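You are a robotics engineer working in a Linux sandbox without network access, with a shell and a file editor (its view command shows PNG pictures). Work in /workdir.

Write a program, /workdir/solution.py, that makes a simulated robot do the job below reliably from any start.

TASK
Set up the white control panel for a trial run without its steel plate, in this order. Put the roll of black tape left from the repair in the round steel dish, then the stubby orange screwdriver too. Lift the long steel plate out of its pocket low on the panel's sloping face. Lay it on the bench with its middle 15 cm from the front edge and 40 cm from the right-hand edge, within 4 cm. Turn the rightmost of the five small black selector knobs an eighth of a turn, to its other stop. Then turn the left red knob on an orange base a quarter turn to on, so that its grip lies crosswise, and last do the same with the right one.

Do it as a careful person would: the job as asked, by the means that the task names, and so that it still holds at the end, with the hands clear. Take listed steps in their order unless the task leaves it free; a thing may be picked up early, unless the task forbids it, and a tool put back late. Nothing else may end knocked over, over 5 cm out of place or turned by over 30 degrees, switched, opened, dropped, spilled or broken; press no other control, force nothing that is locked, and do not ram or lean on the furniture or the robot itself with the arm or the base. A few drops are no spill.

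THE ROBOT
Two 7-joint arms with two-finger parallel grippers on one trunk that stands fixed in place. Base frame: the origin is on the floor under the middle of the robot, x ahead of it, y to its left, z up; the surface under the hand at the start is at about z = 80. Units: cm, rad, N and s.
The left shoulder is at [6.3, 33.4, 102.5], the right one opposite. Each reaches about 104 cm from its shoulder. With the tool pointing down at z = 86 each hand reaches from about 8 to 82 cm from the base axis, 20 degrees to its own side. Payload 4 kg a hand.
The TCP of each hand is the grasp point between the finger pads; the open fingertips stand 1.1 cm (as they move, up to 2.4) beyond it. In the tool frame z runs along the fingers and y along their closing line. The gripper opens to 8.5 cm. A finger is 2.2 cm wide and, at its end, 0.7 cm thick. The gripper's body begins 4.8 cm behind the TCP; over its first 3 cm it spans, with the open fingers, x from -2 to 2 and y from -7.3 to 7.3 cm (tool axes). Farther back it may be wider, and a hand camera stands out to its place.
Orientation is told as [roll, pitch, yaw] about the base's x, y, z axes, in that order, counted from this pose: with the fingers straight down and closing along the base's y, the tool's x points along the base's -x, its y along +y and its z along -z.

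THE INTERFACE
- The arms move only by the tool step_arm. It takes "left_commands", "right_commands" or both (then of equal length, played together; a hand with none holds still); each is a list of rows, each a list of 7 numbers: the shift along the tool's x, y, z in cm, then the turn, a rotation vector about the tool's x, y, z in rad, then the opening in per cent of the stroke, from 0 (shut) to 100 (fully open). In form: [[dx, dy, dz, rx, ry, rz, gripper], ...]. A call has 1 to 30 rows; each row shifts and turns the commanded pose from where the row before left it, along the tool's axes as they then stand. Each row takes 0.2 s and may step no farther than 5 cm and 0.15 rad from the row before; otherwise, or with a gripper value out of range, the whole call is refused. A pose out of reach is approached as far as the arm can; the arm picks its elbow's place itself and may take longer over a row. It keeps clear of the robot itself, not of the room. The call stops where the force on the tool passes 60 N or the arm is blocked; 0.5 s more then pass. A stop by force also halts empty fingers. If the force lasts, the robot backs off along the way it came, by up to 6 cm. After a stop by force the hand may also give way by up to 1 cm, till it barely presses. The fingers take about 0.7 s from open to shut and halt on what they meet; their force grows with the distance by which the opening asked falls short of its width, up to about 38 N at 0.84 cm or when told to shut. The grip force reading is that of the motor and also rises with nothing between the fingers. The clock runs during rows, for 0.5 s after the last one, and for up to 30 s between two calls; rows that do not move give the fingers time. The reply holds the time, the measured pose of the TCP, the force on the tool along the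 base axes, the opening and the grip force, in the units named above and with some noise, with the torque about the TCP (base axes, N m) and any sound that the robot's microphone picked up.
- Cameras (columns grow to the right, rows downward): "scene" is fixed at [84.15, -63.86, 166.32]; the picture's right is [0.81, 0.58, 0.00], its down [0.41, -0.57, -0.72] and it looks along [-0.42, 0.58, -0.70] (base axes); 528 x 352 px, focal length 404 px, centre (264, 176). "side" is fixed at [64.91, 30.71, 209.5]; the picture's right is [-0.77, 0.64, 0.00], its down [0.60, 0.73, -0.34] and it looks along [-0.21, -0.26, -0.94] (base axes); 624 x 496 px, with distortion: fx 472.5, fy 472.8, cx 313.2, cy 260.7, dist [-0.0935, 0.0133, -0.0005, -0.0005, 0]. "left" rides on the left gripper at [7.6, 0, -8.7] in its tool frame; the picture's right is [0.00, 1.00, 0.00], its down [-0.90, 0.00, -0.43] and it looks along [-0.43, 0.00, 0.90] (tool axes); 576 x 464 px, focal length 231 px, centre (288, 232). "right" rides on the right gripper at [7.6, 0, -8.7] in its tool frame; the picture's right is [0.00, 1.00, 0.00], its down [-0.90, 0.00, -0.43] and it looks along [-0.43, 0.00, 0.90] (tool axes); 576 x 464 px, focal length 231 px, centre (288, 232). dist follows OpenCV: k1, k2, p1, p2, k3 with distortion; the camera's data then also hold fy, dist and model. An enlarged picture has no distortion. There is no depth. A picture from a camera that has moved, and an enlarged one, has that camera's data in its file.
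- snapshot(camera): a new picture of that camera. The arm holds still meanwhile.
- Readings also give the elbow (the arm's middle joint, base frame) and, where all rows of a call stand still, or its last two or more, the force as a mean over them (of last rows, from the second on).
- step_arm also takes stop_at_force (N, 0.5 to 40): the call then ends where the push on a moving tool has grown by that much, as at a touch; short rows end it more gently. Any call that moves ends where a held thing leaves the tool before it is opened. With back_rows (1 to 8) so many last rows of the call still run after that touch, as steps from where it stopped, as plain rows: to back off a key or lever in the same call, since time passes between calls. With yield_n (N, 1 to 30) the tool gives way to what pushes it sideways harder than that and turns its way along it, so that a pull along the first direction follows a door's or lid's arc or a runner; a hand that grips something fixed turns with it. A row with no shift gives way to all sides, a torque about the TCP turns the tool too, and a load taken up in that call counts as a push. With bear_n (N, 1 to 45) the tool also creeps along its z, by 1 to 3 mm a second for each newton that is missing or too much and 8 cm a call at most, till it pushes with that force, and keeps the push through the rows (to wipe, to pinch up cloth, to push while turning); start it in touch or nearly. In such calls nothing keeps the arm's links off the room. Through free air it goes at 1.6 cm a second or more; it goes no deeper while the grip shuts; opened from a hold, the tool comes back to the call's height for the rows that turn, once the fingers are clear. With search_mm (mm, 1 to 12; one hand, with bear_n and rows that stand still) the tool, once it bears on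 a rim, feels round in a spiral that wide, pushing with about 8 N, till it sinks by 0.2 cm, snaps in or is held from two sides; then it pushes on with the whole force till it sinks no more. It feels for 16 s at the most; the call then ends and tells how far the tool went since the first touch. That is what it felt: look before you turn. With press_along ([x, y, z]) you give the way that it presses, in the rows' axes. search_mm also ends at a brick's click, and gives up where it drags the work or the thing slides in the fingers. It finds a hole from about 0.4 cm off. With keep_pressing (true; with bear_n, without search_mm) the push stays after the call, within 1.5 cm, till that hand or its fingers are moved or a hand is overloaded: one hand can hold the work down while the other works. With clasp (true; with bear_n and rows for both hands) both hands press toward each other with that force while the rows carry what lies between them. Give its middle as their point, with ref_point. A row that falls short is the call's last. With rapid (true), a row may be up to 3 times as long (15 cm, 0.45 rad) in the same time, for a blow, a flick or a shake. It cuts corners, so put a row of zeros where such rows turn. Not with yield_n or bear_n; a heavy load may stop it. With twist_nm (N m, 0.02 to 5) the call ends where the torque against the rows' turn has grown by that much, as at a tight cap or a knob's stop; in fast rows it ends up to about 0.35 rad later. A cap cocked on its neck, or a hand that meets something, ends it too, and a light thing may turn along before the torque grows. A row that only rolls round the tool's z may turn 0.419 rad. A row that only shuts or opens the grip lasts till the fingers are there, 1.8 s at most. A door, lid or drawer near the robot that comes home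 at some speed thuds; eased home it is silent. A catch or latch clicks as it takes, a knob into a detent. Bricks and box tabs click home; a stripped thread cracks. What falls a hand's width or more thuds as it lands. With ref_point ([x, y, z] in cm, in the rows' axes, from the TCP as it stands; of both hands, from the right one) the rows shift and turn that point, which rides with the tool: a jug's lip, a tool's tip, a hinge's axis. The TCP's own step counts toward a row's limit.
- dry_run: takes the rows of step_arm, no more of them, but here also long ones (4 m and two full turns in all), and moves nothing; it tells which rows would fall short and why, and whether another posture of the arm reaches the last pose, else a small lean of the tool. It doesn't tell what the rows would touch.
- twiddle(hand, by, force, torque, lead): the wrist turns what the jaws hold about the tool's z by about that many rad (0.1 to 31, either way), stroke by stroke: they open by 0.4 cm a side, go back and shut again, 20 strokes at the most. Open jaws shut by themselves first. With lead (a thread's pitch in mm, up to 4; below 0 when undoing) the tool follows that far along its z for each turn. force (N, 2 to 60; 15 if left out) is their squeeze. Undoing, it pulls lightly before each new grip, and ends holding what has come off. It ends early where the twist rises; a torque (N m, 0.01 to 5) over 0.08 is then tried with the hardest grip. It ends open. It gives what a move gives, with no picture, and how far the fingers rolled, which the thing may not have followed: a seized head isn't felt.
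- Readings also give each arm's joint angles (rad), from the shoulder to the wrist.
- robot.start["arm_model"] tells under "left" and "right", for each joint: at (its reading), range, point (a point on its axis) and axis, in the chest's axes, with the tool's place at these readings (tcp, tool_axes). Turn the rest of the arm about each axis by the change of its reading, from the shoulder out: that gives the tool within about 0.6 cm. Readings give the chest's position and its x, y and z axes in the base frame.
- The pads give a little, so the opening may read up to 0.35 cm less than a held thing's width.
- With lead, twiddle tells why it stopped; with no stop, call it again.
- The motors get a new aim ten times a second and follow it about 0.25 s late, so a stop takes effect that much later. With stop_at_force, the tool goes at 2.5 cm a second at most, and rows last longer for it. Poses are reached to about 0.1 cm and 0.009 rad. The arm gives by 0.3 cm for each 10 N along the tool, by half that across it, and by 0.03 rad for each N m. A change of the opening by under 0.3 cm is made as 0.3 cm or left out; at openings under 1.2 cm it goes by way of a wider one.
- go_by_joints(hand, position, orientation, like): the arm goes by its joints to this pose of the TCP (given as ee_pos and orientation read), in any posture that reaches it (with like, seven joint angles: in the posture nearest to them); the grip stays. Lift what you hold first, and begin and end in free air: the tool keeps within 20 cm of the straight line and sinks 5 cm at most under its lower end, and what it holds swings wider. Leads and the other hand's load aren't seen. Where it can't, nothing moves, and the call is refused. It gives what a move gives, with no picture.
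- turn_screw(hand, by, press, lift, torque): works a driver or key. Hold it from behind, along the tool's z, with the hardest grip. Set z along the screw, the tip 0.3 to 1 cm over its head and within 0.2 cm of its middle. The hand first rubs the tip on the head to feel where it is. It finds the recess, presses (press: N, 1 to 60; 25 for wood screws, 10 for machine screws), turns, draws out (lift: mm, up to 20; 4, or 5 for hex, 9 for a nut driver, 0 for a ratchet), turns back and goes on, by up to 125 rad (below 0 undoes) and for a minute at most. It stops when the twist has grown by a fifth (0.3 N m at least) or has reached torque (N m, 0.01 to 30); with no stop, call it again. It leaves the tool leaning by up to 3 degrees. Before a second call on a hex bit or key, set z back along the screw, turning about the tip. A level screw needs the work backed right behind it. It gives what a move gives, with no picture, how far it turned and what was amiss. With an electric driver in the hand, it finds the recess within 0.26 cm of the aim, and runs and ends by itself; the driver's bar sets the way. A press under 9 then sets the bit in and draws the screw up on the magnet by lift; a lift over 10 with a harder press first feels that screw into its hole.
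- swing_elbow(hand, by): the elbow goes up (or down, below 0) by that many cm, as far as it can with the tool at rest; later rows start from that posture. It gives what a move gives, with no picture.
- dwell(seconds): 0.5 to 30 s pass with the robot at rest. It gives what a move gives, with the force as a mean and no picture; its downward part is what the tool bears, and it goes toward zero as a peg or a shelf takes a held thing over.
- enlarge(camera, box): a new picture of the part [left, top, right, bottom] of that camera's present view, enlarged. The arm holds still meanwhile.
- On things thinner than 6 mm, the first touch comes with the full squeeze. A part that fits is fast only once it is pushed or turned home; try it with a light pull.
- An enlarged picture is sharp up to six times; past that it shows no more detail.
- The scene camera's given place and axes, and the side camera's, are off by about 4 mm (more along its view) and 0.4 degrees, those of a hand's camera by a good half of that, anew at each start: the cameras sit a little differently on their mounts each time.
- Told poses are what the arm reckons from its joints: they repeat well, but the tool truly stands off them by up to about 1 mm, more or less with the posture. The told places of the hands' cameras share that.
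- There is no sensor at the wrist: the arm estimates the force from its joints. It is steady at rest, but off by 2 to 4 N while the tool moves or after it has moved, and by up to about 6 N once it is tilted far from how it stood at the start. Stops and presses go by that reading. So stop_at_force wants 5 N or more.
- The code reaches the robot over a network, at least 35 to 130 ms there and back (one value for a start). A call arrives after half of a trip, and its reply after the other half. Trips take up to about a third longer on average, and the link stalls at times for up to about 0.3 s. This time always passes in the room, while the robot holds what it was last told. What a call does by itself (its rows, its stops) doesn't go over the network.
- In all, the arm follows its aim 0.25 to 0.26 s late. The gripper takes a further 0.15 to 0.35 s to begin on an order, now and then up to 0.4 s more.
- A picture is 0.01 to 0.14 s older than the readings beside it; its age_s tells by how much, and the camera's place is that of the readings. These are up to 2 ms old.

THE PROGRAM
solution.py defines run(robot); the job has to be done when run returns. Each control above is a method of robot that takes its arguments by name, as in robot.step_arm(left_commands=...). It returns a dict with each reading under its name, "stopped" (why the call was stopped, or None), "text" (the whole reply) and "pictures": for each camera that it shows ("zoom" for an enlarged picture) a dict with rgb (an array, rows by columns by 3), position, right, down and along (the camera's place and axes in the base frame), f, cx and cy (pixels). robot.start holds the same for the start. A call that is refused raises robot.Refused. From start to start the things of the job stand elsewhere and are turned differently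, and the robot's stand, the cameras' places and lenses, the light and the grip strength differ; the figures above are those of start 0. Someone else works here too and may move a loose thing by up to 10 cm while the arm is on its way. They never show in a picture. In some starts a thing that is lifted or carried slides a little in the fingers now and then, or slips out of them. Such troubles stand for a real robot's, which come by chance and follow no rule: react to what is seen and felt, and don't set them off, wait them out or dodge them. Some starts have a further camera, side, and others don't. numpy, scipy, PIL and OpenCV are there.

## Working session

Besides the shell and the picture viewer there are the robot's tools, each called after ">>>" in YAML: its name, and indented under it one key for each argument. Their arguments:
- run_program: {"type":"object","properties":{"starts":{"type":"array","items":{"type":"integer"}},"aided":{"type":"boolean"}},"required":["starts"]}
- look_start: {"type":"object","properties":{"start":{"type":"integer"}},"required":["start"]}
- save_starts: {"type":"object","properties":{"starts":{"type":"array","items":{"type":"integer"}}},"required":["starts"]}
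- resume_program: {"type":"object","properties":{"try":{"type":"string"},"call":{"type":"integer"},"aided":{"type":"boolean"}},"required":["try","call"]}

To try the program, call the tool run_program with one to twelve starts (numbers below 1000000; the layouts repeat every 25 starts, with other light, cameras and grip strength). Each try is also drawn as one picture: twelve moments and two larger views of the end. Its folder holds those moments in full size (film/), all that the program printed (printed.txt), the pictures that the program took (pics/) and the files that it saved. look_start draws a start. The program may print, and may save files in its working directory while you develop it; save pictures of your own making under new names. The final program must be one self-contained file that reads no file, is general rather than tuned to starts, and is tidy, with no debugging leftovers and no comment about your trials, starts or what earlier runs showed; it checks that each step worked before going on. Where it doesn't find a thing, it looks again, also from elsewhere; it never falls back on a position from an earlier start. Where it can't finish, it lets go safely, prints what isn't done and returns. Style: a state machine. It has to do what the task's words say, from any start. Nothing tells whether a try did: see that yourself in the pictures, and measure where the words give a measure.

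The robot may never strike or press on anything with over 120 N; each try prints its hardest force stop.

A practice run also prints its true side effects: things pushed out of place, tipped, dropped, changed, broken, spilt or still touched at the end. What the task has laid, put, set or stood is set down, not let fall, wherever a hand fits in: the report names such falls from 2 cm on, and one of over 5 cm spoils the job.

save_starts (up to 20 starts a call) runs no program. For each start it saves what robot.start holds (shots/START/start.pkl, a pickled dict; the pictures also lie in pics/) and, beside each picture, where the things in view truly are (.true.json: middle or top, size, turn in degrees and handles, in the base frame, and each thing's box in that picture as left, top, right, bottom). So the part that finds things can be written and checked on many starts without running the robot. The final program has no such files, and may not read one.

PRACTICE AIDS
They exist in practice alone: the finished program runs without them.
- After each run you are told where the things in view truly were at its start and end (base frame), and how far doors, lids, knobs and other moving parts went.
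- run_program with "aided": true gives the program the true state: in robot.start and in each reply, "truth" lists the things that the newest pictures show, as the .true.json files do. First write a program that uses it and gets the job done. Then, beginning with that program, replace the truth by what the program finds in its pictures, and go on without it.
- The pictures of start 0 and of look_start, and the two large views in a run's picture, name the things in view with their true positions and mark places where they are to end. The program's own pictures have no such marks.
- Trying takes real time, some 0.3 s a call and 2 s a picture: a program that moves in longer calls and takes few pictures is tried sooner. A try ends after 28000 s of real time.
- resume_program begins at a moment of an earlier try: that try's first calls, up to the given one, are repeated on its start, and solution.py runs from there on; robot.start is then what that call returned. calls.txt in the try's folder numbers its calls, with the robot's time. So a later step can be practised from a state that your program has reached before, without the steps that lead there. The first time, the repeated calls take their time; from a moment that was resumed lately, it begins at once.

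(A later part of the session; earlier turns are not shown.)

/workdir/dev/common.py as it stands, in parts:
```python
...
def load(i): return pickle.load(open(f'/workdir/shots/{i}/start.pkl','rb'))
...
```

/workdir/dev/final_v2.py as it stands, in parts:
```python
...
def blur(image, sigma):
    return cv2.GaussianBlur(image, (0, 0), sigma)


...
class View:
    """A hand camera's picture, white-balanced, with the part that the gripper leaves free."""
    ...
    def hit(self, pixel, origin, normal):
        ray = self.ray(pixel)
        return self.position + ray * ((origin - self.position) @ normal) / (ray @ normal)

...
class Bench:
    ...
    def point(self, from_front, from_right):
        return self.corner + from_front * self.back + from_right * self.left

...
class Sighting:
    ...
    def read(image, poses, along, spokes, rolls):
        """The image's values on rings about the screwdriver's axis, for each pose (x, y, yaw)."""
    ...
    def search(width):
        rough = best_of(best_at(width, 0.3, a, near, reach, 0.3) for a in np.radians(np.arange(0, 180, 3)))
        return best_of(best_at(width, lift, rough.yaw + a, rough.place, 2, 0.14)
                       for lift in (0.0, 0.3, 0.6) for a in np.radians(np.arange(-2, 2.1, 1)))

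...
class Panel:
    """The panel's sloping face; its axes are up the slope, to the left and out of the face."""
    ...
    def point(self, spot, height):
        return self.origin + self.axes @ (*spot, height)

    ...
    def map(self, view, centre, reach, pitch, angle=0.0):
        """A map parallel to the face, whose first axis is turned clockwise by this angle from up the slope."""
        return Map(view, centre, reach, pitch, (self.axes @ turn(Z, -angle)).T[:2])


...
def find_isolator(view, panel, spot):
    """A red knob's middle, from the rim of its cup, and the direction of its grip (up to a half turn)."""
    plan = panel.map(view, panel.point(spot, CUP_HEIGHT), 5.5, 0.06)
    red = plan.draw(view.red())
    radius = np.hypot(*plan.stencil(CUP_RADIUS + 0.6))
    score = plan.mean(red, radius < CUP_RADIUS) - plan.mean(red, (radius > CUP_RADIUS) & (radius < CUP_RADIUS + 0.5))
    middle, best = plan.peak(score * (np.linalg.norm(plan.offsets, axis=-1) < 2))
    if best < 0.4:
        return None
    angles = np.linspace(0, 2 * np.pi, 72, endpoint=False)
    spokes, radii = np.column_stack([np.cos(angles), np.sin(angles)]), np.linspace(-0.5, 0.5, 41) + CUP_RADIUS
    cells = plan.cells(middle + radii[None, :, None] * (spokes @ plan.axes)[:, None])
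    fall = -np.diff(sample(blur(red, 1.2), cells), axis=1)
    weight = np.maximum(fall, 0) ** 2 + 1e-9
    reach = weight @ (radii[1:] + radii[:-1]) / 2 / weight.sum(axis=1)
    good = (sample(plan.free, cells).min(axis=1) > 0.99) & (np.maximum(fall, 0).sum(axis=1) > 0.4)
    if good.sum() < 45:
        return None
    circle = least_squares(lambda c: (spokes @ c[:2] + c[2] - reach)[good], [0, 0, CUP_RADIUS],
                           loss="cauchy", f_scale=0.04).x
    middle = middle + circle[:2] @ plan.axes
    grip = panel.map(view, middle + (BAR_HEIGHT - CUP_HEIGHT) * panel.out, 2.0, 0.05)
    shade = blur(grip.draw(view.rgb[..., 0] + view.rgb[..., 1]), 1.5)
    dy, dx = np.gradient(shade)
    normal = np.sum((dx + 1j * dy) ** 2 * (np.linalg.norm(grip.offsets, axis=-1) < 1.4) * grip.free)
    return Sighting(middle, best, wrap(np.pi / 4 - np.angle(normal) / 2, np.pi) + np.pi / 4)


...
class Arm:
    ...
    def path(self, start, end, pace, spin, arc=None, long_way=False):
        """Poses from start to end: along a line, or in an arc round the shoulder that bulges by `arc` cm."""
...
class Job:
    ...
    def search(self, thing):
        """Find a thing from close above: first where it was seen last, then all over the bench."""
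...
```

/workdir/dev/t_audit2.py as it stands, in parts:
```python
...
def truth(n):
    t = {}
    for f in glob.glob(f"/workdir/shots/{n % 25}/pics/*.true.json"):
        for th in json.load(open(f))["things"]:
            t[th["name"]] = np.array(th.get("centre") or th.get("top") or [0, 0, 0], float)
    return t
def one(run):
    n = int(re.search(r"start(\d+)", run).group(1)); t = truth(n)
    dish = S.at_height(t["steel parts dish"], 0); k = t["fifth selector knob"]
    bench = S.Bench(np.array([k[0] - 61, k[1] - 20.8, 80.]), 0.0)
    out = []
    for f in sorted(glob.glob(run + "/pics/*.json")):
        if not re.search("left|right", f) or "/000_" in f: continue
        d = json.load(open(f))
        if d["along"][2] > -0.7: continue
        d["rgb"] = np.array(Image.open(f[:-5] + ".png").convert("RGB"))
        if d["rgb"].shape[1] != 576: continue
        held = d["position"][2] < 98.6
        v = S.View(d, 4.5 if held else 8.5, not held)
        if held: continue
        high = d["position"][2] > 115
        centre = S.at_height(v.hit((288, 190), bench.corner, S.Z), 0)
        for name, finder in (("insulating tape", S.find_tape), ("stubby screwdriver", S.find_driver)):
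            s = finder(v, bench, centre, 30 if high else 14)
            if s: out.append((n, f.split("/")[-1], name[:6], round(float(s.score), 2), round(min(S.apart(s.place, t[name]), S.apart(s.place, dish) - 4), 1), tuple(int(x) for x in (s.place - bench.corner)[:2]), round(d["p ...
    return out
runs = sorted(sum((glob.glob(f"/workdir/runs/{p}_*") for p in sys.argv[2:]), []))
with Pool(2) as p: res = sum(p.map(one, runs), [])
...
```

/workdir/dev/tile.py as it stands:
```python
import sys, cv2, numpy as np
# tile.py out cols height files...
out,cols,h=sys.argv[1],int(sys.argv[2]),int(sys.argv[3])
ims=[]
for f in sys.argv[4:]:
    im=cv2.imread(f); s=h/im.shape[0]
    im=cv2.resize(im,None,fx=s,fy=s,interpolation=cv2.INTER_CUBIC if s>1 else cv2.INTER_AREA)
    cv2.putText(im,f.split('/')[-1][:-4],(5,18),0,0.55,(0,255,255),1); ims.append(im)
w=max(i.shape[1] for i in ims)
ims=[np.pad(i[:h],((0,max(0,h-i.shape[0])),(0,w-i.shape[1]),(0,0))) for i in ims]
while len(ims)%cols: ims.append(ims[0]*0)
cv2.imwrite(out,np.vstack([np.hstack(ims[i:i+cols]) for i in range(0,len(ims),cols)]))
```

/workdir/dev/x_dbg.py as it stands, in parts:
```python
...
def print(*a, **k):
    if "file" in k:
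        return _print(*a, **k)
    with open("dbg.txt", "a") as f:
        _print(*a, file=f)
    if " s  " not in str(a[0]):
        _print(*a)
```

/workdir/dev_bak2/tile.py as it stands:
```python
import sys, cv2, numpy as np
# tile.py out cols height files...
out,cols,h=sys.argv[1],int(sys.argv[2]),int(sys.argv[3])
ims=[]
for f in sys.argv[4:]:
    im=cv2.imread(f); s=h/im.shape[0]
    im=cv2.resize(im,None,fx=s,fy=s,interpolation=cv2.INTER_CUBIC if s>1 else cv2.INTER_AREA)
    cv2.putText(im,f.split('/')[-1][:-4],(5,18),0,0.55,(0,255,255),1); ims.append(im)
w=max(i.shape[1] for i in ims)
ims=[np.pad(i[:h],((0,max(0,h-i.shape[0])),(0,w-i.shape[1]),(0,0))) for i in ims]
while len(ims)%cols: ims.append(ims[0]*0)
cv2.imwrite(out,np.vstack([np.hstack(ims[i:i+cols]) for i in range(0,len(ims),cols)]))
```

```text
truly, at the end (base frame, cm): insulating tape middle [19.9, -20.9, 82.3], turned -6.0 degrees; steel parts dish middle [22.4, -22.1, 82.1], turned 113.0 degrees; stubby screwdriver middle [23.9, -23.3, 83.0], turned -153.0 degrees; steel armature plate middle [28.9, 1.1, 80.5], turned -90.0 degrees; bench front strip top [27.0, 17.0, 80.0], turned -90.0 degrees; fifth selector knob middle [75.0, -18.2, 105.3], turned to 45.0 degrees (shut 0.0, open 45.0); left isolator knob middle [69.0, -9.3, 100.5], turned to 90.0 degrees (shut 0.0, open 90.0); right isolator knob middle [69.1, -17.6, 100.6], turned to 90.0 degrees (shut 0.0, open 90.0); bolt middle [22.0, 79.0, 80.9], turned -20.0 degrees; wing nut middle [30.0, 78.5, 81.0], turned -40.0 degrees; nut middle [36.0, 77.0, 80.4], turned -80.0 degrees; sponge middle [45.0, 70.0, 81.6]; mains lead plug middle [48.3, 60.0, 82.5], turned -90.0 degrees; bench socket knob middle [52.0, 52.5, 83.2], turned to 45.0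 degrees (shut -45.0, open 45.0); cartridge fuse middle [51.0, 76.0, 81.1], turned 0.0 degrees; cartridge fuse middle [51.0, 79.2, 81.1], turned 0.0 degrees
truly, parts that move: fifth selector knob turns from 0 (shut) to 45 (open) degrees: 0 at the start, -0.1 to 45 on the way, 45 at the end; left isolator knob turns from 0 (shut) to 90 (open) degrees: 0 at the start, 0 to 90 on the way, 90 at the end; right isolator knob turns from 0 (shut) to 90 (open) degrees: 0 at the start, 0 to 90 on the way, 90 at the end; first selector knob turns from 0 (shut) to 45 (open) degrees: 0 at the start, 0 to 0 on the way, 0 at the end; second selector knob turns from 0 (shut) to 45 (open) degrees: 0 at the start, 0 to 0 on the way, 0 at the end; fourth selector knob turns from 0 (shut) to 45 (open) degrees: 0 at the start, 0 to 0 on the way, 0 at the end; bench socket knob turns from -45 (shut) to 45 (open) degrees: 45 at the start, 45 to 45 on the way, 45 at the end; fuse test button slides from 0 (shut) to 4 (open) mm: -0 at the start, -0 to -0 on the way, -0 at the end
   0.0 s  survey
   9.0 s  find tape
  25.9 s  pick tape
  37.9 s  put tape
  52.9 s  find tape
  55.4 s  find screwdriver
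  58.9 s  pick screwdriver
  71.0 s  put screwdriver
  85.3 s  find screwdriver
  87.7 s  find panel
 114.4 s  find plate
 114.4 s  lift plate
 130.9 s  put plate
 146.5 s  find plate
 148.4 s  turn selector
 167.6 s  turn left knob
 183.8 s  turn right knob
 201.0 s  review
The job is done.

start 7731: the program ran to its end; ended at 213 s after 135 calls; force stops 0; side effects: none; picture: runs/021_start7731/film.png
truly, at the start (base frame, cm): insulating tape middle [33.7, 12.0, 80.9], turned 1.0 degrees; steel parts dish middle [30.8, -28.1, 82.1], turned 80.0 degrees; stubby screwdriver middle [36.9, -5.2, 81.6], turned 71.0 degrees; steel armature plate middle [68.6, -20.1, 92.0], turned -90.0 degrees; bench front strip top [32.0, 7.0, 80.0], turned -90.0 degrees; fifth selector knob middle [80.0, -28.2, 105.3], turned to 0.0 degrees (shut 0.0, open 45.0); left isolator knob middle [74.0, -19.3, 100.6], turned to 0.0 degrees (shut 0.0, open 90.0); right isolator knob middle [74.1, -27.6, 100.6], turned to 0.0 degrees (shut 0.0, open 90.0); first selector knob middle [80.0, -1.4, 105.3], turned to 0.0 degrees (shut 0.0, open 45.0); second selector knob middle [80.0, -8.1, 105.3], turned to 0.0 degrees (shut 0.0, open 45.0); third selector knob middle [80.0, -14.8, 105.3], turned to 0.0 degrees (shut 0.0, open 45.0); mains lead middle [51.9, 6.6, 80.5]; first breaker switch middle [85.2, -0.6, 109.5], turned to -0.0 degrees (shut 0.0, open 76.0); second breaker switch middle [85.2, -2.4, 109.5], turned to -0.0 degrees (shut 0.0, open 76.0); third breaker switch middle [85.2, -4.2, 109.5], turned to -0.0 degrees (shut 0.0, open 76.0); fourth breaker switch middle [85.2, -6.0, 109.5], turned to -0.0 degrees (shut 0.0, open 76.0)
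truly, at the end (base frame, cm): insulating tape middle [27.9, -26.9, 82.3], turned 11.0 degrees; steel parts dish middle [30.8, -28.1, 82.1], turned 80.0 degrees; stubby screwdriver middle [32.5, -27.7, 83.0], turned 108.0 degrees; steel armature plate middle [33.7, -8.9, 80.5], turned -89.0 degrees; bench front strip top [32.0, 7.0, 80.0], turned -90.0 degrees; fifth selector knob middle [80.0, -28.2, 105.3], turned to 45.0 degrees (shut 0.0, open 45.0); left isolator knob middle [74.0, -19.3, 100.5], turned to 90.0 degrees (shut 0.0, open 90.0); right isolator knob middle [74.1, -27.6, 100.6], turned to 90.0 degrees (shut 0.0, open 90.0); bolt middle [27.0, 69.0, 80.9], turned -20.0 degrees; wing nut middle [35.0, 68.5, 81.0], turned -40.0 degrees; nut middle [41.0, 67.0, 80.4], turned -80.0 degrees; duster cloth middle [32.2, 86.8, 80.1], its own corners [[20.4, 97.5, 80.1], [21.4, 75.7, 80.2], [43.4, 76.6, 80.2], [42.4, 98.3, 80.1]], 100% lying open; sponge middle [50.0, 60.0, 81.6]; mains lead middle [51.9, 6.6, 80.5]; mains lead plug middle [53.3, 50.0, 82.5], turned -90.0 degrees; cartridge fuse middle [56.0, 66.0, 81.1], turned 0.0 degrees
truly, parts that move: fifth selector knob turns from 0 (shut) to 45 (open) degrees: 0 at the start, -0.1 to 45 on the way, 45 at the end; left isolator knob turns from 0 (shut) to 90 (open) degrees: 0 at the start, 0 to 90 on the way, 90 at the end; right isolator knob turns from 0 (shut) to 90 (open) degrees: 0 at the start, 0 to 90 on the way, 90 at the end; first selector knob turns from 0 (shut) to 45 (open) degrees: 0 at the start, 0 to 0 on the way, 0 at the end; second selector knob turns from 0 (shut) to 45 (open) degrees: 0 at the start, 0 to 0 on the way, 0 at the end; third selector knob turns from 0 (shut) to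 45 (open) degrees: 0 at the start, 0 to 0 on the way, 0 at the end; first breaker switch turns from 0 (shut) to 76 (open) degrees: -0 at the start, -0 to -0 on the way, -0 at the end; second breaker switch turns from 0 (shut) to 76 (open) degrees: -0 at the start, -0 to -0 on the way, -0 at the end
   0.0 s  survey
   9.9 s  find tape
  27.7 s  pick tape
  40.0 s  put tape
  55.4 s  find tape
  58.1 s  find screwdriver
  61.1 s  pick screwdriver
  74.4 s  put screwdriver
  87.4 s  find screwdriver
  90.2 s  find panel
 117.1 s  find plate
 117.1 s  lift plate
 133.6 s  put plate
 149.3 s  find plate
 151.0 s  turn selector
 170.3 s  turn left knob
 187.0 s  turn right knob
 204.2 s  review
The job is done.

start 8832: the program ran to its end; ended at 210 s after 135 calls; force stops 0; side effects: none; picture: runs/021_start8832/film.png
truly, at the start (base frame, cm): insulating tape middle [24.0, 20.6, 80.9], turned -156.0 degrees; steel parts dish middle [31.1, -18.8, 82.1], turned -50.0 degrees; stubby screwdriver middle [39.7, 14.7, 81.6], turned -32.0 degrees; steel armature plate middle [68.6, -0.1, 92.0], turned -90.0 degrees; bench front strip top [32.0, 27.0, 80.0], turned -90.0 degrees; fifth selector knob middle [80.0, -8.2, 105.3], turned to 0.0 degrees (shut 0.0, open 45.0); left isolator knob middle [74.0, 0.7, 100.6], turned to 0.0 degrees (shut 0.0, open 90.0); right isolator knob middle [74.1, -7.6, 100.6], turned to 0.0 degrees (shut 0.0, open 90.0); mains lead middle [51.9, 26.6, 80.5]
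truly, at the end (base frame, cm): insulating tape middle [33.7, -20.3, 82.3], turned 174.0 degrees; steel parts dish middle [31.1, -18.8, 82.1], turned -50.0 degrees; stubby screwdriver middle [29.6, -18.3, 83.0], turned -78.0 degrees; steel armature plate middle [33.8, 11.0, 80.5], turned -89.0 degrees; bench front strip top [32.0, 27.0, 80.0], turned -90.0 degrees; fifth selector knob middle [80.0, -8.2, 105.3], turned to 45.0 degrees (shut 0.0, open 45.0); left isolator knob middle [74.0, 0.7, 100.5], turned to 90.0 degrees (shut 0.0, open 90.0); right isolator knob middle [74.1, -7.6, 100.6], turned to 90.0 degrees (shut 0.0, open 90.0); bolt middle [27.0, 89.0, 80.9], turned -20.0 degrees; mains lead plug middle [53.3, 70.0, 82.5], turned -90.0 degrees; sponge middle [50.0, 80.0, 81.6]; bench socket knob middle [57.0, 62.5, 83.2], turned to 45.0 degrees (shut -45.0, open 45.0); mains lead connector middle [47.8, 39.4, 81.0], turned 0.0 degrees
truly, parts that move: fifth selector knob turns from 0 (shut) to 45 (open) degrees: 0 at the start, 0 to 45 on the way, 45 at the end; left isolator knob turns from 0 (shut) to 90 (open) degrees: 0 at the start, 0 to 90 on the way, 90 at the end; right isolator knob turns from 0 (shut) to 90 (open) degrees: 0 at the start, 0 to 90 on the way, 90 at the end; bench socket knob turns from -45 (shut) to 45 (open) degrees: 45 at the start, 45 to 45 on the way, 45 at the end; supply changeover knob turns from -45 (shut) to 45 (open) degrees: -45 at the start, -45 to -45 on the way, -45 at the end; second selector knob turns from 0 (shut) to 45 (open) degrees: 0 at the start, 0 to 0 on the way, 0 at the end; first selector knob turns from 0 (shut) to 45 (open) degrees: 0 at the start, 0 to 0 on the way, 0 at the end; third selector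 knob turns from 0 (shut) to 45 (open) degrees: 0 at the start, 0 to 0 on the way, 0 at the end
   0.0 s  survey
   0.0 s  find tape
  18.7 s  pick tape
  30.7 s  put tape
  45.0 s  find tape
  47.7 s  find screwdriver
  51.7 s  pick screwdriver
  63.1 s  put screwdriver
  78.6 s  find screwdriver
  81.0 s  find panel
  97.2 s  find plate
  97.2 s  lift plate
 113.6 s  put plate
 129.8 s  find plate
 131.7 s  turn selector
 153.0 s  turn left knob
          setback: the knob is not to be seen
 173.3 s  turn left knob
 176.6 s  turn right knob
          setback: the knob is not to be seen
 196.9 s  turn right knob
 200.1 s  review
The job is done.

start 9933: the program ran to its end; ended at 199 s after 128 calls; force stops 0; side effects: none; picture: runs/021_start9933/film.png
truly, at the start (base frame, cm): insulating tape middle [26.8, 18.3, 80.9], turned -50.0 degrees; steel parts dish middle [37.4, -27.0, 82.1], turned -171.0 degrees; stubby screwdriver middle [38.0, 3.9, 81.6], turned -174.0 degrees; steel armature plate middle [68.6, -10.1, 92.0], turned -90.0 degrees; bench front strip top [32.0, 17.0, 80.0], turned -90.0 degrees; fifth selector knob middle [80.0, -18.2, 105.3], turned to 0.0 degrees (shut 0.0, open 45.0); left isolator knob middle [74.0, -9.3, 100.6], turned to 0.0 degrees (shut 0.0, open 90.0); right isolator knob middle [74.1, -17.6, 100.6], turned to 0.0 degrees (shut 0.0, open 90.0)
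truly, at the end (base frame, cm): insulating tape middle [39.9, -28.6, 82.3], turned -89.0 degrees; steel parts dish middle [37.4, -27.0, 82.1], turned -171.0 degrees; stubby screwdriver middle [35.4, -26.5, 83.0], turned -92.0 degrees; steel armature plate middle [33.4, 0.6, 80.5], turned -89.0 degrees; bench front strip top [32.0, 17.0, 80.0], turned -90.0 degrees; fifth selector knob middle [80.0, -18.2, 105.3], turned to 45.0 degrees (shut 0.0, open 45.0); left isolator knob middle [74.0, -9.3, 100.5], turned to 90.0 degrees (shut 0.0, open 90.0); right isolator knob middle [74.1, -17.6, 100.6], turned to 90.0 degrees (shut 0.0, open 90.0); bolt middle [27.0, 79.0, 80.9], turned -20.0 degrees; wing nut middle [35.0, 78.5, 81.0], turned -40.0 degrees; nut middle [41.0, 77.0, 80.4], turned -80.0 degrees; sponge middle [50.0, 70.0, 81.6]; mains lead plug middle [53.3, 60.0, 82.5], turned -90.0 degrees; supply changeover knob middle [76.0, -27.1, 90.5], turned to -45.0 degrees (shut -45.0, open 45.0); bench socket knob middle [57.0, 52.5, 83.2], turned to 45.0 degrees (shut -45.0, open 45.0); cartridge fuse middle [56.0, 76.0, 81.1], turned 0.0 degrees
truly, parts that move: fifth selector knob turns from 0 (shut) to 45 (open) degrees: 0 at the start, -0.1 to 45 on the way, 45 at the end; left isolator knob turns from 0 (shut) to 90 (open) degrees: 0 at the start, 0 to 90 on the way, 90 at the end; right isolator knob turns from 0 (shut) to 90 (open) degrees: 0 at the start, 0 to 90 on the way, 90 at the end; bench socket knob turns from -45 (shut) to 45 (open) degrees: 45 at the start, 45 to 45 on the way, 45 at the end; supply changeover knob turns from -45 (shut) to 45 (open) degrees: -45 at the start, -45 to -45 on the way, -45 at the end; fourth selector knob turns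 from 0 (shut) to 45 (open) degrees: 0 at the start, 0 to 0 on the way, 0 at the end; second selector knob turns from 0 (shut) to 45 (open) degrees: 0 at the start, 0 to 0 on the way, 0 at the end; third selector knob turns from 0 (shut) to 45 (open) degrees: 0 at the start, 0 to 0 on the way, 0 at the end
   0.0 s  survey
   0.0 s  find tape
  19.8 s  pick tape
  31.3 s  put tape
  47.6 s  find tape
  50.0 s  find screwdriver
  53.6 s  pick screwdriver
  65.9 s  put screwdriver
  78.3 s  find screwdriver
  80.5 s  find panel
 100.9 s  find plate
 100.9 s  lift plate
 119.0 s  put plate
 135.1 s  find plate
 136.9 s  turn selector
 157.4 s  turn left knob
 173.0 s  turn right knob
 189.6 s  review
The job is done.

start 11034: the program ran to its end; ended at 200 s after 133 calls; force stops 0; side effects: none; picture: runs/021_start11034/film.png
truly, at the start (base frame, cm): insulating tape middle [33.5, 29.9, 80.9], turned 152.0 degrees; steel parts dish middle [36.3, -21.4, 82.1], turned 94.0 degrees; stubby screwdriver middle [43.9, 15.8, 81.6], turned -152.0 degrees; steel armature plate middle [73.6, -5.1, 92.0], turned -90.0 degrees; bench front strip top [37.0, 22.0, 80.0], turned -90.0 degrees; fifth selector knob middle [85.0, -13.2, 105.3], turned to 0.0 degrees (shut 0.0, open 45.0); left isolator knob middle [79.0, -4.3, 100.6], turned to 0.0 degrees (shut 0.0, open 90.0); right isolator knob middle [79.1, -12.6, 100.6], turned to 0.0 degrees (shut 0.0, open 90.0)
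truly, at the end (base frame, cm): insulating tape middle [34.5, -19.2, 82.3], turned 162.0 degrees; steel parts dish middle [36.3, -21.4, 82.1], turned 94.0 degrees; stubby screwdriver middle [37.2, -23.1, 83.0], turned -168.0 degrees; steel armature plate middle [39.3, 6.2, 80.5], turned -90.0 degrees; bench front strip top [37.0, 22.0, 80.0], turned -90.0 degrees; fifth selector knob middle [85.0, -13.2, 105.3], turned to 45.0 degrees (shut 0.0, open 45.0); left isolator knob middle [79.0, -4.3, 100.5], turned to 90.0 degrees (shut 0.0, open 90.0); right isolator knob middle [79.1, -12.6, 100.6], turned to 90.0 degrees (shut 0.0, open 90.0); bolt middle [32.0, 84.0, 80.9], turned -20.0 degrees; wing nut middle [40.0, 83.5, 81.0], turned -40.0 degrees; nut middle [46.0, 82.0, 80.4], turned -80.0 degrees; sponge middle [55.0, 75.0, 81.6]; mains lead plug middle [58.3, 65.0, 82.5], turned -90.0 degrees
truly, parts that move: fifth selector knob turns from 0 (shut) to 45 (open) degrees: 0 at the start, 0 to 45 on the way, 45 at the end; left isolator knob turns from 0 (shut) to 90 (open) degrees: 0 at the start, 0 to 90 on the way, 90 at the end; right isolator knob turns from 0 (shut) to 90 (open) degrees: 0 at the start, 0 to 90 on the way, 90 at the end; bench socket knob turns from -45 (shut) to 45 (open) degrees: 45 at the start, 45 to 45 on the way, 45 at the end; first selector knob turns from 0 (shut) to 45 (open) degrees: 0 at the start, 0 to 0 on the way, 0 at the end; second selector knob turns from 0 (shut) to 45 (open) degrees: 0 at the start, 0 to 0 on the way, 0 at the end; third selector knob turns from 0 (shut) to 45 (open) degrees: 0 at the start, 0 to 0 on the way, 0 at the end; fourth selector knob turns from 0 (shut) to 45 (open) degrees: 0 at the start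, 0 to 0 on the way, 0 at the end
   0.0 s  survey
   0.0 s  find tape
  18.1 s  pick tape
  29.7 s  put tape
  46.7 s  find tape
  49.1 s  find screwdriver
  53.1 s  pick screwdriver
  65.4 s  put screwdriver
  80.2 s  find screwdriver
  82.9 s  find panel
  98.0 s  find plate
  98.0 s  lift plate
 113.1 s  put plate
 128.6 s  find plate
 130.4 s  turn selector
 150.6 s  turn left knob
          setback: the fingers met the knob's top
 160.4 s  turn left knob
 174.8 s  turn right knob
 191.2 s  review
The job is done.

start 12135: the program ran to its end; ended at 227 s after 148 calls; force stops 0; side effects: none; picture: runs/021_start12135/film.png
truly, at the start (base frame, cm): insulating tape middle [20.1, 6.7, 80.9], turned 130.0 degrees; steel parts dish middle [26.4, -31.5, 82.1], turned -69.0 degrees; stubby screwdriver middle [35.0, -4.1, 81.6], turned -149.0 degrees; steel armature plate middle [63.6, -10.1, 92.0], turned -90.0 degrees; bench front strip top [27.0, 17.0, 80.0], turned -90.0 degrees; fifth selector knob middle [75.0, -18.2, 105.3], turned to 0.0 degrees (shut 0.0, open 45.0); left isolator knob middle [69.0, -9.3, 100.6], turned to 0.0 degrees (shut 0.0, open 90.0); right isolator knob middle [69.1, -17.6, 100.6], turned to 0.0 degrees (shut 0.0, open 90.0); second selector knob middle [75.0, 1.9, 105.3], turned to 0.0 degrees (shut 0.0, open 45.0); first selector knob middle [75.0, 8.6, 105.3], turned to 0.0 degrees (shut 0.0, open 45.0); third selector knob middle [75.0, -4.8, 105.3], turned to 0.0 degrees (shut 0.0, open 45.0); fourth selector knob middle [75.0, -11.5, 105.3], turned to 0.0 degrees (shut 0.0, open 45.0); twelfth breaker switch middle [80.2, -10.4, 109.5], turned to -0.0 degrees (shut 0.0, open 76.0); mains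 lead middle [46.9, 16.6, 80.5]
truly, at the end (base frame, cm): insulating tape middle [27.4, -34.2, 82.3], turned 92.0 degrees; steel parts dish middle [26.4, -31.5, 82.1], turned -69.0 degrees; stubby screwdriver middle [25.4, -30.4, 83.0], turned -120.0 degrees; steel armature plate middle [28.9, 0.9, 80.5], turned -90.0 degrees; bench front strip top [27.0, 17.0, 80.0], turned -90.0 degrees; fifth selector knob middle [75.0, -18.2, 105.3], turned to 44.9 degrees (shut 0.0, open 45.0); left isolator knob middle [69.0, -9.3, 100.5], turned to 90.0 degrees (shut 0.0, open 90.0); right isolator knob middle [69.1, -17.6, 100.6], turned to 90.0 degrees (shut 0.0, open 90.0); bolt middle [22.0, 79.0, 80.9], turned -20.0 degrees; wing nut middle [30.0, 78.5, 81.0], turned -40.0 degrees; nut middle [36.0, 77.0, 80.4], turned -80.0 degrees; sponge middle [45.0, 70.0, 81.6]; mains lead plug middle [48.3, 60.0, 82.5], turned -90.0 degrees; bench socket knob middle [52.0, 52.5, 83.2], turned to 45.0 degrees (shut -45.0, open 45.0); cartridge fuse middle [51.0, 76.0, 81.1], turned 0.0 degrees; cartridge fuse middle [51.0, 79.2, 81.1], turned 0.0 degrees
truly, parts that move: fifth selector knob turns from 0 (shut) to 45 (open) degrees: 0 at the start, 0 to 45 on the way, 44.9 at the end; left isolator knob turns from 0 (shut) to 90 (open) degrees: 0 at the start, 0 to 90 on the way, 90 at the end; right isolator knob turns from 0 (shut) to 90 (open) degrees: 0 at the start, 0 to 90 on the way, 90 at the end; second selector knob turns from 0 (shut) to 45 (open) degrees: 0 at the start, 0 to 0 on the way, 0 at the end; first selector knob turns from 0 (shut) to 45 (open) degrees: 0 at the start, 0 to 0 on the way, 0 at the end; third selector knob turns from 0 (shut) to 45 (open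) degrees: 0 at the start, 0 to 0 on the way, 0 at the end; fourth selector knob turns from 0 (shut) to 45 (open) degrees: 0 at the start, 0 to 0 on the way, 0 at the end; twelfth breaker switch turns from 0 (shut) to 76 (open) degrees: -0 at the start, -0 to -0 on the way, -0 at the end
   0.0 s  survey
   8.4 s  find tape
  25.5 s  pick tape
          setback: the fingers are 0.0 cm apart, not on the tape
  40.0 s  find tape
  42.5 s  pick tape
  54.6 s  put tape
  67.5 s  find tape
  70.2 s  find screwdriver
  73.8 s  pick screwdriver
  86.8 s  put screwdriver
 101.2 s  find screwdriver
 103.4 s  find panel
 131.3 s  find plate
 131.3 s  lift plate
 147.1 s  put plate
 162.8 s  find plate
 164.8 s  turn selector
 184.3 s  turn left knob
 200.8 s  turn right knob
 218.3 s  review
The job is done.
```

```bash
cd /workdir && ls runs/021_start8832/pics/*zoom.png | sed 's/.*\///' | tr '\n' ' '; echo; ls runs/021_start11034/pics/*zoom.png | sed 's/.*\///' | tr '\n' ' '; echo; python3 dev/tile.py dev/o.png 4 250 $(ls runs/021_start8832/pics/*zoom.png | sed -n '3,6p') $(ls runs/021_start11034/pics/*zoom.png | sed -n '3,6p'); awk '$2>150 && $2<176' runs/021_start11034/calls.txt | tr '\n' ';'
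```

```text
105_zoom.png 115_zoom.png 119_zoom.png 129_zoom.png 135_zoom.png 138_zoom.png 148_zoom.png 154_zoom.png 
105_zoom.png 116_zoom.png 119_zoom.png 127_zoom.png 138_zoom.png 141_zoom.png 151_zoom.png 
94 150.6 s step_arm;95 150.7 s enlarge;96 150.9 s dry_run;97 152.8 s step_arm;98 152.9 s enlarge;99 154.2 s step_arm;100 156.7 s step_arm;101 157.9 s step_arm;102 160.4 s step_arm;103 160.5 s dry_run;104 161.4 s step_arm;105 161.5 s enlarge;106 162.8 s step_arm;107 165.2 s step_arm;108 166.4 s step_arm;109 171.2 s step_arm;110 172.3 s step_arm;111 173.7 s step_arm;112 173.7 s dry_run;113 174.8 s step_arm;114 174.9 s enlarge;115 175.1 s dry_run;
```

View /workdir/dev/o.png

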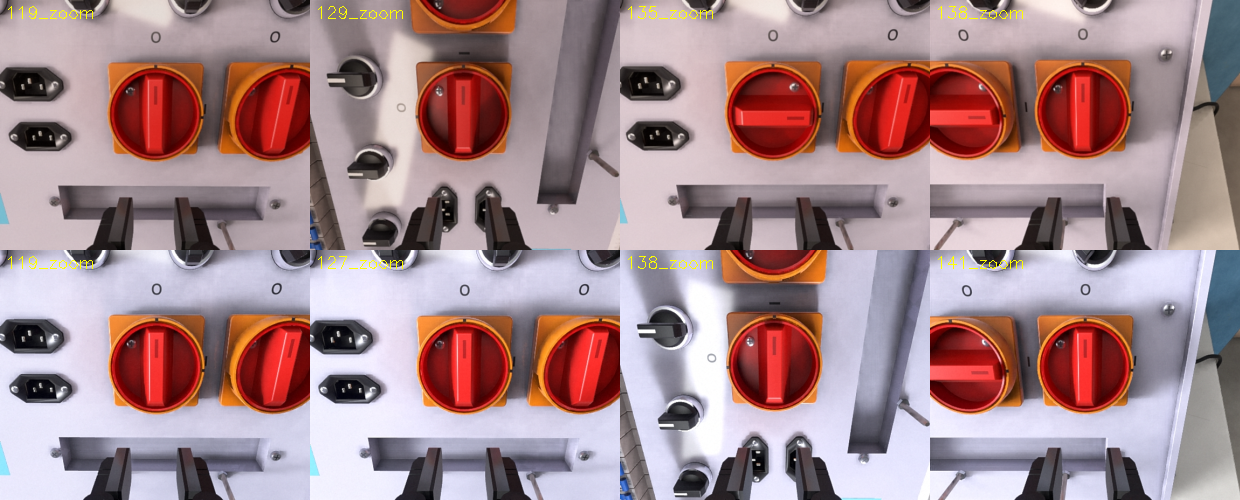

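```bash
cd /workdir && cat > dev/t_iso.py <<'E'
"""The isolator finder over all saved enlarged pictures."""
import sys, json, glob, re, importlib.util, numpy as np, cv2
from PIL import Image
from multiprocessing import Pool
cv2.setNumThreads(1)
src = open(sys.argv[1]).read()
src = src.replace("    if best < 0.4:\n", "    STAT['best'] = best\n    if best < 0.4:\n").replace("    if good.sum() < 45:\n", "    STAT['good'] = int(good.sum())\n    if good.sum() < 45:\n")
class M: pass
S = M(); S.__dict__.update(STAT={}, DBG=lambda *a: None); exec(src, S.__dict__)
def truth(n):
    t = {}
    for f in glob.glob(f"/workdir/shots/{n % 25}/pics/*.true.json"):
        for th in json.load(open(f))["things"]:
            t[th["name"]] = np.array(th.get("centre") or th.get("top") or [0, 0, 0], float)
    return t
def one(run):
    n = int(re.search(r"start(\d+)", run).group(1)); t = truth(n); out = []
    mid = (t["left isolator knob"] + t["right isolator knob"]) / 2
    p0 = S.Panel(np.zeros(3), 0.0); panel = S.Panel(mid - 2.6 * p0.out, 0.0)
    for f in sorted(glob.glob(run + "/pics/*zoom.json")):
        d = json.load(open(f)); d["rgb"] = np.array(Image.open(f[:-5] + ".png").convert("RGB"))
        v = S.View(d, 2.4, True)
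        aim = panel.axes.T @ (v.hit(v.centre * 0 + (288, 220), panel.point((0, 0), 3.35), panel.out) - panel.origin)
        if aim[0] > 4: continue
        spot = S.LEFT_ISOLATOR if aim[1] > 0 else S.RIGHT_ISOLATOR
        S.STAT.clear(); s = S.find_isolator(v, panel, spot)
        out.append((n, f.split("/")[-1][:3], round(S.STAT["best"], 2), S.STAT.get("good"), None if s is None else round(float(np.degrees(s.yaw))),
                    None if s is None else tuple((panel.axes.T @ (s.place - panel.point(spot, 0)))[:2].round(3).tolist())))
    return out
runs = sorted(sum((glob.glob(f"/workdir/runs/{p}_*") for p in sys.argv[2:]), []))
with Pool(2) as p: res = sum(p.map(one, runs), [])
print(len(res), "best", np.percentile([r[2] for r in res], [0, 1, 5, 50]), "good", np.percentile([r[3] or 0 for r in res], [0, 1, 5, 50]))
print("lowest", [r[:5] for r in sorted(res, key=lambda r: r[2])[:8]])
print("missed", [r[:4] for r in res if r[4] is None], "odd yaw", [r[:5] for r in res if r[4] is not None and min(abs(r[4]), abs(r[4] - 90)) > 3])
json.dump(res, open("/workdir/dev/iso_" + sys.argv[1].split("/")[-1] + ".json", "w"))
E
python3 dev/t_iso.py dev/final_v2.py 009 010 011 013 017 018 021
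cat > solution.py <<'E'
def run(robot):
    print(robot.start["text"][:900])
E
```

```text
275 best [0.45 0.46 0.48 0.57] good [31.   32.74 36.   72.  ]
lowest [(9933, '135', 0.45, 49, -1), (102, '157', 0.46, 32, None), (111, '144', 0.46, 33, None), (9933, '122', 0.46, 51, -1), (111, '147', 0.47, 59, -1), (7, '173', 0.48, 36, None), (15, '178', 0.48, 37, None), (23, '166', 0.48, 34, None)]
missed [(0, '137', 0.51, 37), (0, '152', 0.51, 37), (1, '128', 0.5, 36), (1, '142', 0.49, 38), (2, '127', 0.49, 34), (2, '141', 0.49, 31), (5, '140', 0.49, 37), (5, '153', 0.5, 38), (7, '160', 0.49, 39), (7, '173', 0.48, 36), (12, '128', 0.51, 36), (12, '142', 0.52, 38), (13, '140', 0.51, 38), (13, '153', 0.52, 40), (15, '163', 0.49, 37), (15, '178', 0.48, 37), (23, '153', 0.49, 36), (23, '166', 0.48, 34), (31, '133', 0.5, 35), (31, '146', 0.51, 33), (71, '127', 0.5, 36), (71, '141', 0.5, 36), (102, '143', 0.48, 36), (102, '157', 0.46, 32), (103, '139', 0.49, 36), (103, '153', 0.49, 35), (104, '133', 0.5, 38), (104, '147', 0.5, 37), (109, '130', 0.51, 40), (109, '143', 0.51, 37), (111, '144', 0.46, 33), (111, '157', 0.48, 32), (119, '128', 0.5, 36), (119, '143', 0.49, 38), (121, '129', 0.5, 38), (121, '142', 0.51, 38), (122, '151', 0.48, 37), (122, '164', 0.48, 37), (123, '141', 0.48, 37), (123, '154', 0.48, 35), (3327, '141', 0.51, 39), (3327, '154', 0.51, 36), (5529, '142', 0.49, 37), (5529, '155', 0.5, 39), (7731, '141', 0.49, 37), (7731, '154', 0.48, 36), (9933, '132', 0.5, 36), (9933, '146', 0.51, 37)] odd yaw []
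```

>>> resume_program:
  try: "runs/021_start11034"
  call: 100

```text
start 11034: the program ran to its end; ended at 157 s after 0 calls; force stops 0; side effects: iso a is still touched; picture: runs/022_start11034/film.png
truly, at the start (base frame, cm): insulating tape middle [33.5, 29.9, 80.9], turned 152.0 degrees; steel parts dish middle [36.3, -21.4, 82.1], turned 94.0 degrees; stubby screwdriver middle [43.9, 15.8, 81.6], turned -152.0 degrees; steel armature plate middle [73.6, -5.1, 92.0], turned -90.0 degrees; bench front strip top [37.0, 22.0, 80.0], turned -90.0 degrees; fifth selector knob middle [85.0, -13.2, 105.3], turned to 0.0 degrees (shut 0.0, open 45.0); left isolator knob middle [79.0, -4.3, 100.6], turned to 0.0 degrees (shut 0.0, open 90.0); right isolator knob middle [79.1, -12.6, 100.6], turned to 0.0 degrees (shut 0.0, open 90.0)
truly, at the end (base frame, cm): insulating tape middle [34.5, -19.2, 82.3], turned 162.0 degrees; steel parts dish middle [36.3, -21.4, 82.1], turned 94.0 degrees; stubby screwdriver middle [37.2, -23.1, 83.0], turned -168.0 degrees; steel armature plate middle [39.3, 6.2, 80.5], turned -90.0 degrees; bench front strip top [37.0, 22.0, 80.0], turned -90.0 degrees; fifth selector knob middle [85.0, -13.2, 105.3], turned to 45.0 degrees (shut 0.0, open 45.0); left isolator knob middle [79.0, -4.3, 100.6], turned to 0.0 degrees (shut 0.0, open 90.0); right isolator knob middle [79.1, -12.6, 100.6], turned to 0.0 degrees (shut 0.0, open 90.0); fourth selector knob middle [85.0, -6.5, 105.3], turned to 0.0 degrees (shut 0.0, open 45.0); third selector knob middle [85.0, 0.2, 105.3], turned to 0.0 degrees (shut 0.0, open 45.0); second selector knob middle [85.0, 6.9, 105.3], turned to 0.0 degrees (shut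 0.0, open 45.0); eleventh breaker switch middle [90.2, -3.6, 109.5], turned to -0.0 degrees (shut 0.0, open 76.0); twelfth breaker switch middle [90.2, -5.4, 109.5], turned to -0.0 degrees (shut 0.0, open 76.0); tenth breaker switch middle [90.2, -1.8, 109.5], turned to -0.0 degrees (shut 0.0, open 76.0); earth leakage switch middle [90.2, -7.5, 109.5], turned to -0.0 degrees (shut 0.0, open 76.0); ninth breaker switch middle [90.2, 0.0, 109.5], turned to -0.0 degrees (shut 0.0, open 76.0)
truly, parts that move: fifth selector knob turns from 0 (shut) to 45 (open) degrees: 0 at the start, 0 to 45 on the way, 45 at the end; left isolator knob turns from 0 (shut) to 90 (open) degrees: 0 at the start, 0 to 0 on the way, 0 at the end; right isolator knob turns from 0 (shut) to 90 (open) degrees: 0 at the start, 0 to 0 on the way, 0 at the end; bench socket knob turns from -45 (shut) to 45 (open) degrees: 45 at the start, 45 to 45 on the way, 45 at the end; supply changeover knob turns from -45 (shut) to 45 (open) degrees: -45 at the start, -45 to -45 on the way, -45 at the end; first selector knob turns from 0 (shut) to 45 (open) degrees: 0 at the start, 0 to 0 on the way, 0 at the end; second selector knob turns from 0 (shut) to 45 (open) degrees: 0 at the start, 0 to 0 on the way, 0 at the end; third selector knob turns from 0 (shut) to 45 (open) degrees: 0 at the start, 0 to 0 on the way, 0 at the end
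time: 156.7
left_ee_pos: [24.22, 64.68, 109.99]
left_orientation: [-0.002, 0.0, 2.618]
left_ft_force: [-0.2, -1.4, 0.3]
left_torque: [0.34, -0.19, 0.02]
left_finger_gap: 8.51
left_gripper_force: 0.1
left_joint angles: [-0.396, 0.138, 0.773, 1.573, -0.096, 1.47, 1.696]
left_elbow: [11.4, 36.11, 144.11]
right_ee_pos: [77.55, -4.29, 102.26]
right_orientation: [0.004, 0.768, -3.136]
right_ft_force: [-0.1, -1.8, 0.9]
right_torque: [-0.07, 0.0, -0.12]
right_finger_gap: 2.48
right_gripper_force: 0.0
right_joint angles: [0.614, 0.721, 0.192, 1.166, 0.394, 0.613, -0.759]
right_elbow: [29.11, -17.4, 133.99]
right joints allow a turn about the tool's z of: [3.142, -4.189]
chest position: [0.01, -0.02, 102.48]
chest axes: [[1.0, 0.0, 0.0], [0.0, 1.0, 0.0001], [0.0, -0.0001, 1.0]]
stopped in row 9 (right hand): the force on the tool changed by as much as was asked; the commanded pose now lies on the
```

```bash
cd /workdir && cp dev/final_v2.py solution.py && md5sum solution.py
```

```text
428e87a37fbbc78aa5805d7591927d35  solution.py
```

```bash
cd /workdir && python3 - <<'E'
p='dev/t_iso.py'
s=open(p).read()
s=s.replace("v.centre * 0 + (288, 220)","(0.5 * d['rgb'].shape[1], 0.45 * d['rgb'].shape[0])")
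open(p,'w').write(s)
E
python3 dev/t_iso.py dev/final_v2.py 009 010 011 013 017 018 021 | cut -c1-700
python3 - <<'E'
import sys, json, numpy as np
from PIL import Image
sys.path.insert(0,'/workdir')
import solution as S
ims=[]
for f in ('runs/021_start8832/pics/129_zoom','runs/021_start9933/pics/135_zoom','runs/021_start11034/pics/138_zoom'):
    d=json.load(open(f+'.json')); d['rgb']=np.array(Image.open(f+'.png').convert('RGB'))
    v=S.View(d,2.4); h,w=v.gray.shape
    c=(slice(int(.15*h),int(.75*h)),slice(int(.25*w),int(.75*w)))
    red,green,blue=np.moveaxis(S.blur(v.rgb,0.6)+0.02,2,0)
    col=[d['rgb'][c], np.dstack([v.red()[c]*255]*3), np.dstack([np.clip((green-blue)/red*2+0.3,0,1)[c]*255]*3)]
    ims.append(np.hstack(col).astype(np.uint8))
o=Image.fromarray(np.vstack(ims)); o.resize((780,int(780*o.height/o.width))).save('dev/o.png')
E
```

```text
275 best [0.45 0.46 0.48 0.57] good [31.   32.74 36.   72.  ]
lowest [(9933, '135', 0.45, 49, -1), (102, '157', 0.46, 32, None), (111, '144', 0.46, 33, None), (9933, '122', 0.46, 51, -1), (111, '147', 0.47, 59, -1), (7, '173', 0.48, 36, None), (15, '178', 0.48, 37, None), (23, '166', 0.48, 34, None)]
missed [(0, '137', 0.51, 37), (0, '152', 0.51, 37), (1, '128', 0.5, 36), (1, '142', 0.49, 38), (2, '127', 0.49, 34), (2, '141', 0.49, 31), (5, '140', 0.49, 37), (5, '153', 0.5, 38), (7, '160', 0.49, 39), (7, '173', 0.48, 36), (12, '128', 0.51, 36), (12, '142', 0.52, 38), (13, '140', 0.51, 38), (13, '153', 0.52, 40), (15, '163', 0.49, 37), (15, '178', 0.48, 37), (23, '153', 0.49, 36), (23, '166', 0.48, 34), (31, '133', 0.5, 35), (31, '146', 0.51, 33), (71, '127', 0.5, 36), (71, '141', 0.5, 36), (102, '143', 0.48, 36), (102, '157', 0.46, 32), (103, '139', 0.49, 36), (103, '153', 0.49, 35), (104, '133', 0.5, 38), (104, '147',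 0.5, 37), (109, '130', 0.51, 40), (109, '143', 0.51, 37), (111, '144'
```

View /workdir/dev/o.png

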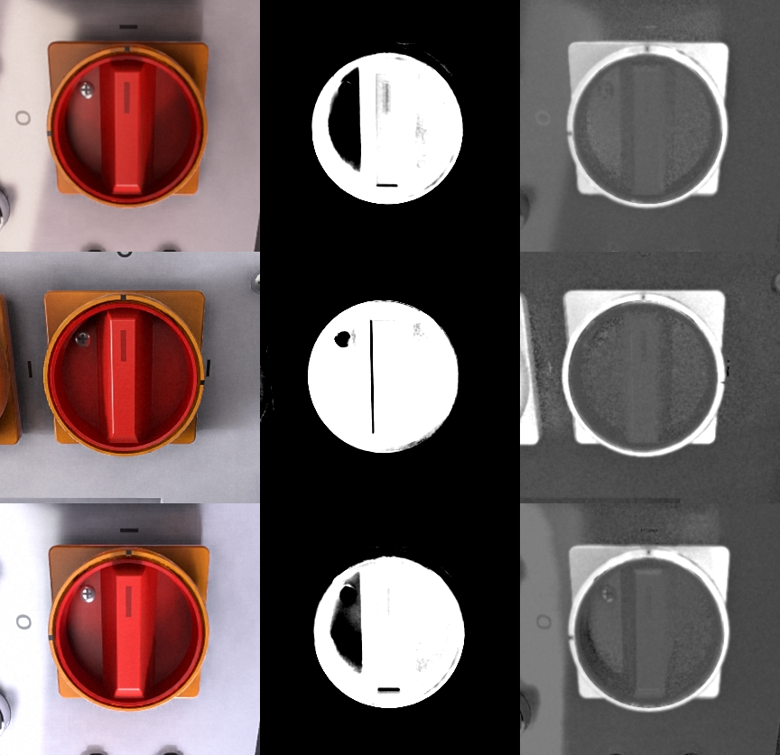

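```bash
cd /workdir && grep -h "\. panel" runs/01[0139]_*/dbg.txt runs/009_*/dbg.txt | cut -c1-60 | awk '{print}' | sed 's/[][]/ /g' | awk '{x+=$4;y+=$5;z+=$6;zz+=$6*$6;xx+=$4*$4;n++} END {print n, x/n, y/n, z/n, "sd", sqrt(xx/n-(x/n)^2), sqrt(zz/n-(z/n)^2)}'; python3 - <<'E'
import numpy as np
out=np.array([-np.sin(np.radians(44)),0,np.cos(np.radians(44))])
print("offline origin from corner", np.array([55.05,25.55,20.6])-2.6*out)
E
grep -h "face at" runs/01[0139]_*/dbg.txt runs/009_*/dbg.txt | awk '{print $4}' | sort -n | tr '\n' ' '
```

```text
31 56.6068 25.4071 18.7719 sd 0.262904 0.155406
offline origin from corner [56.85611176 25.55       18.72971652]
0.03 0.07 0.11 0.11 0.12 0.13 0.17 0.18 0.25 0.25 0.25 0.27 0.27 0.27 0.31 0.34 0.37 0.38 0.42 0.44 0.45 0.45 0.45 0.48 0.5 0.5 0.5 0.57 0.59 0.69 0.71 grep: runs/009_*/dbg.txt: No such file or directory
grep: runs/009_*/dbg.txt: No such file or directory
```

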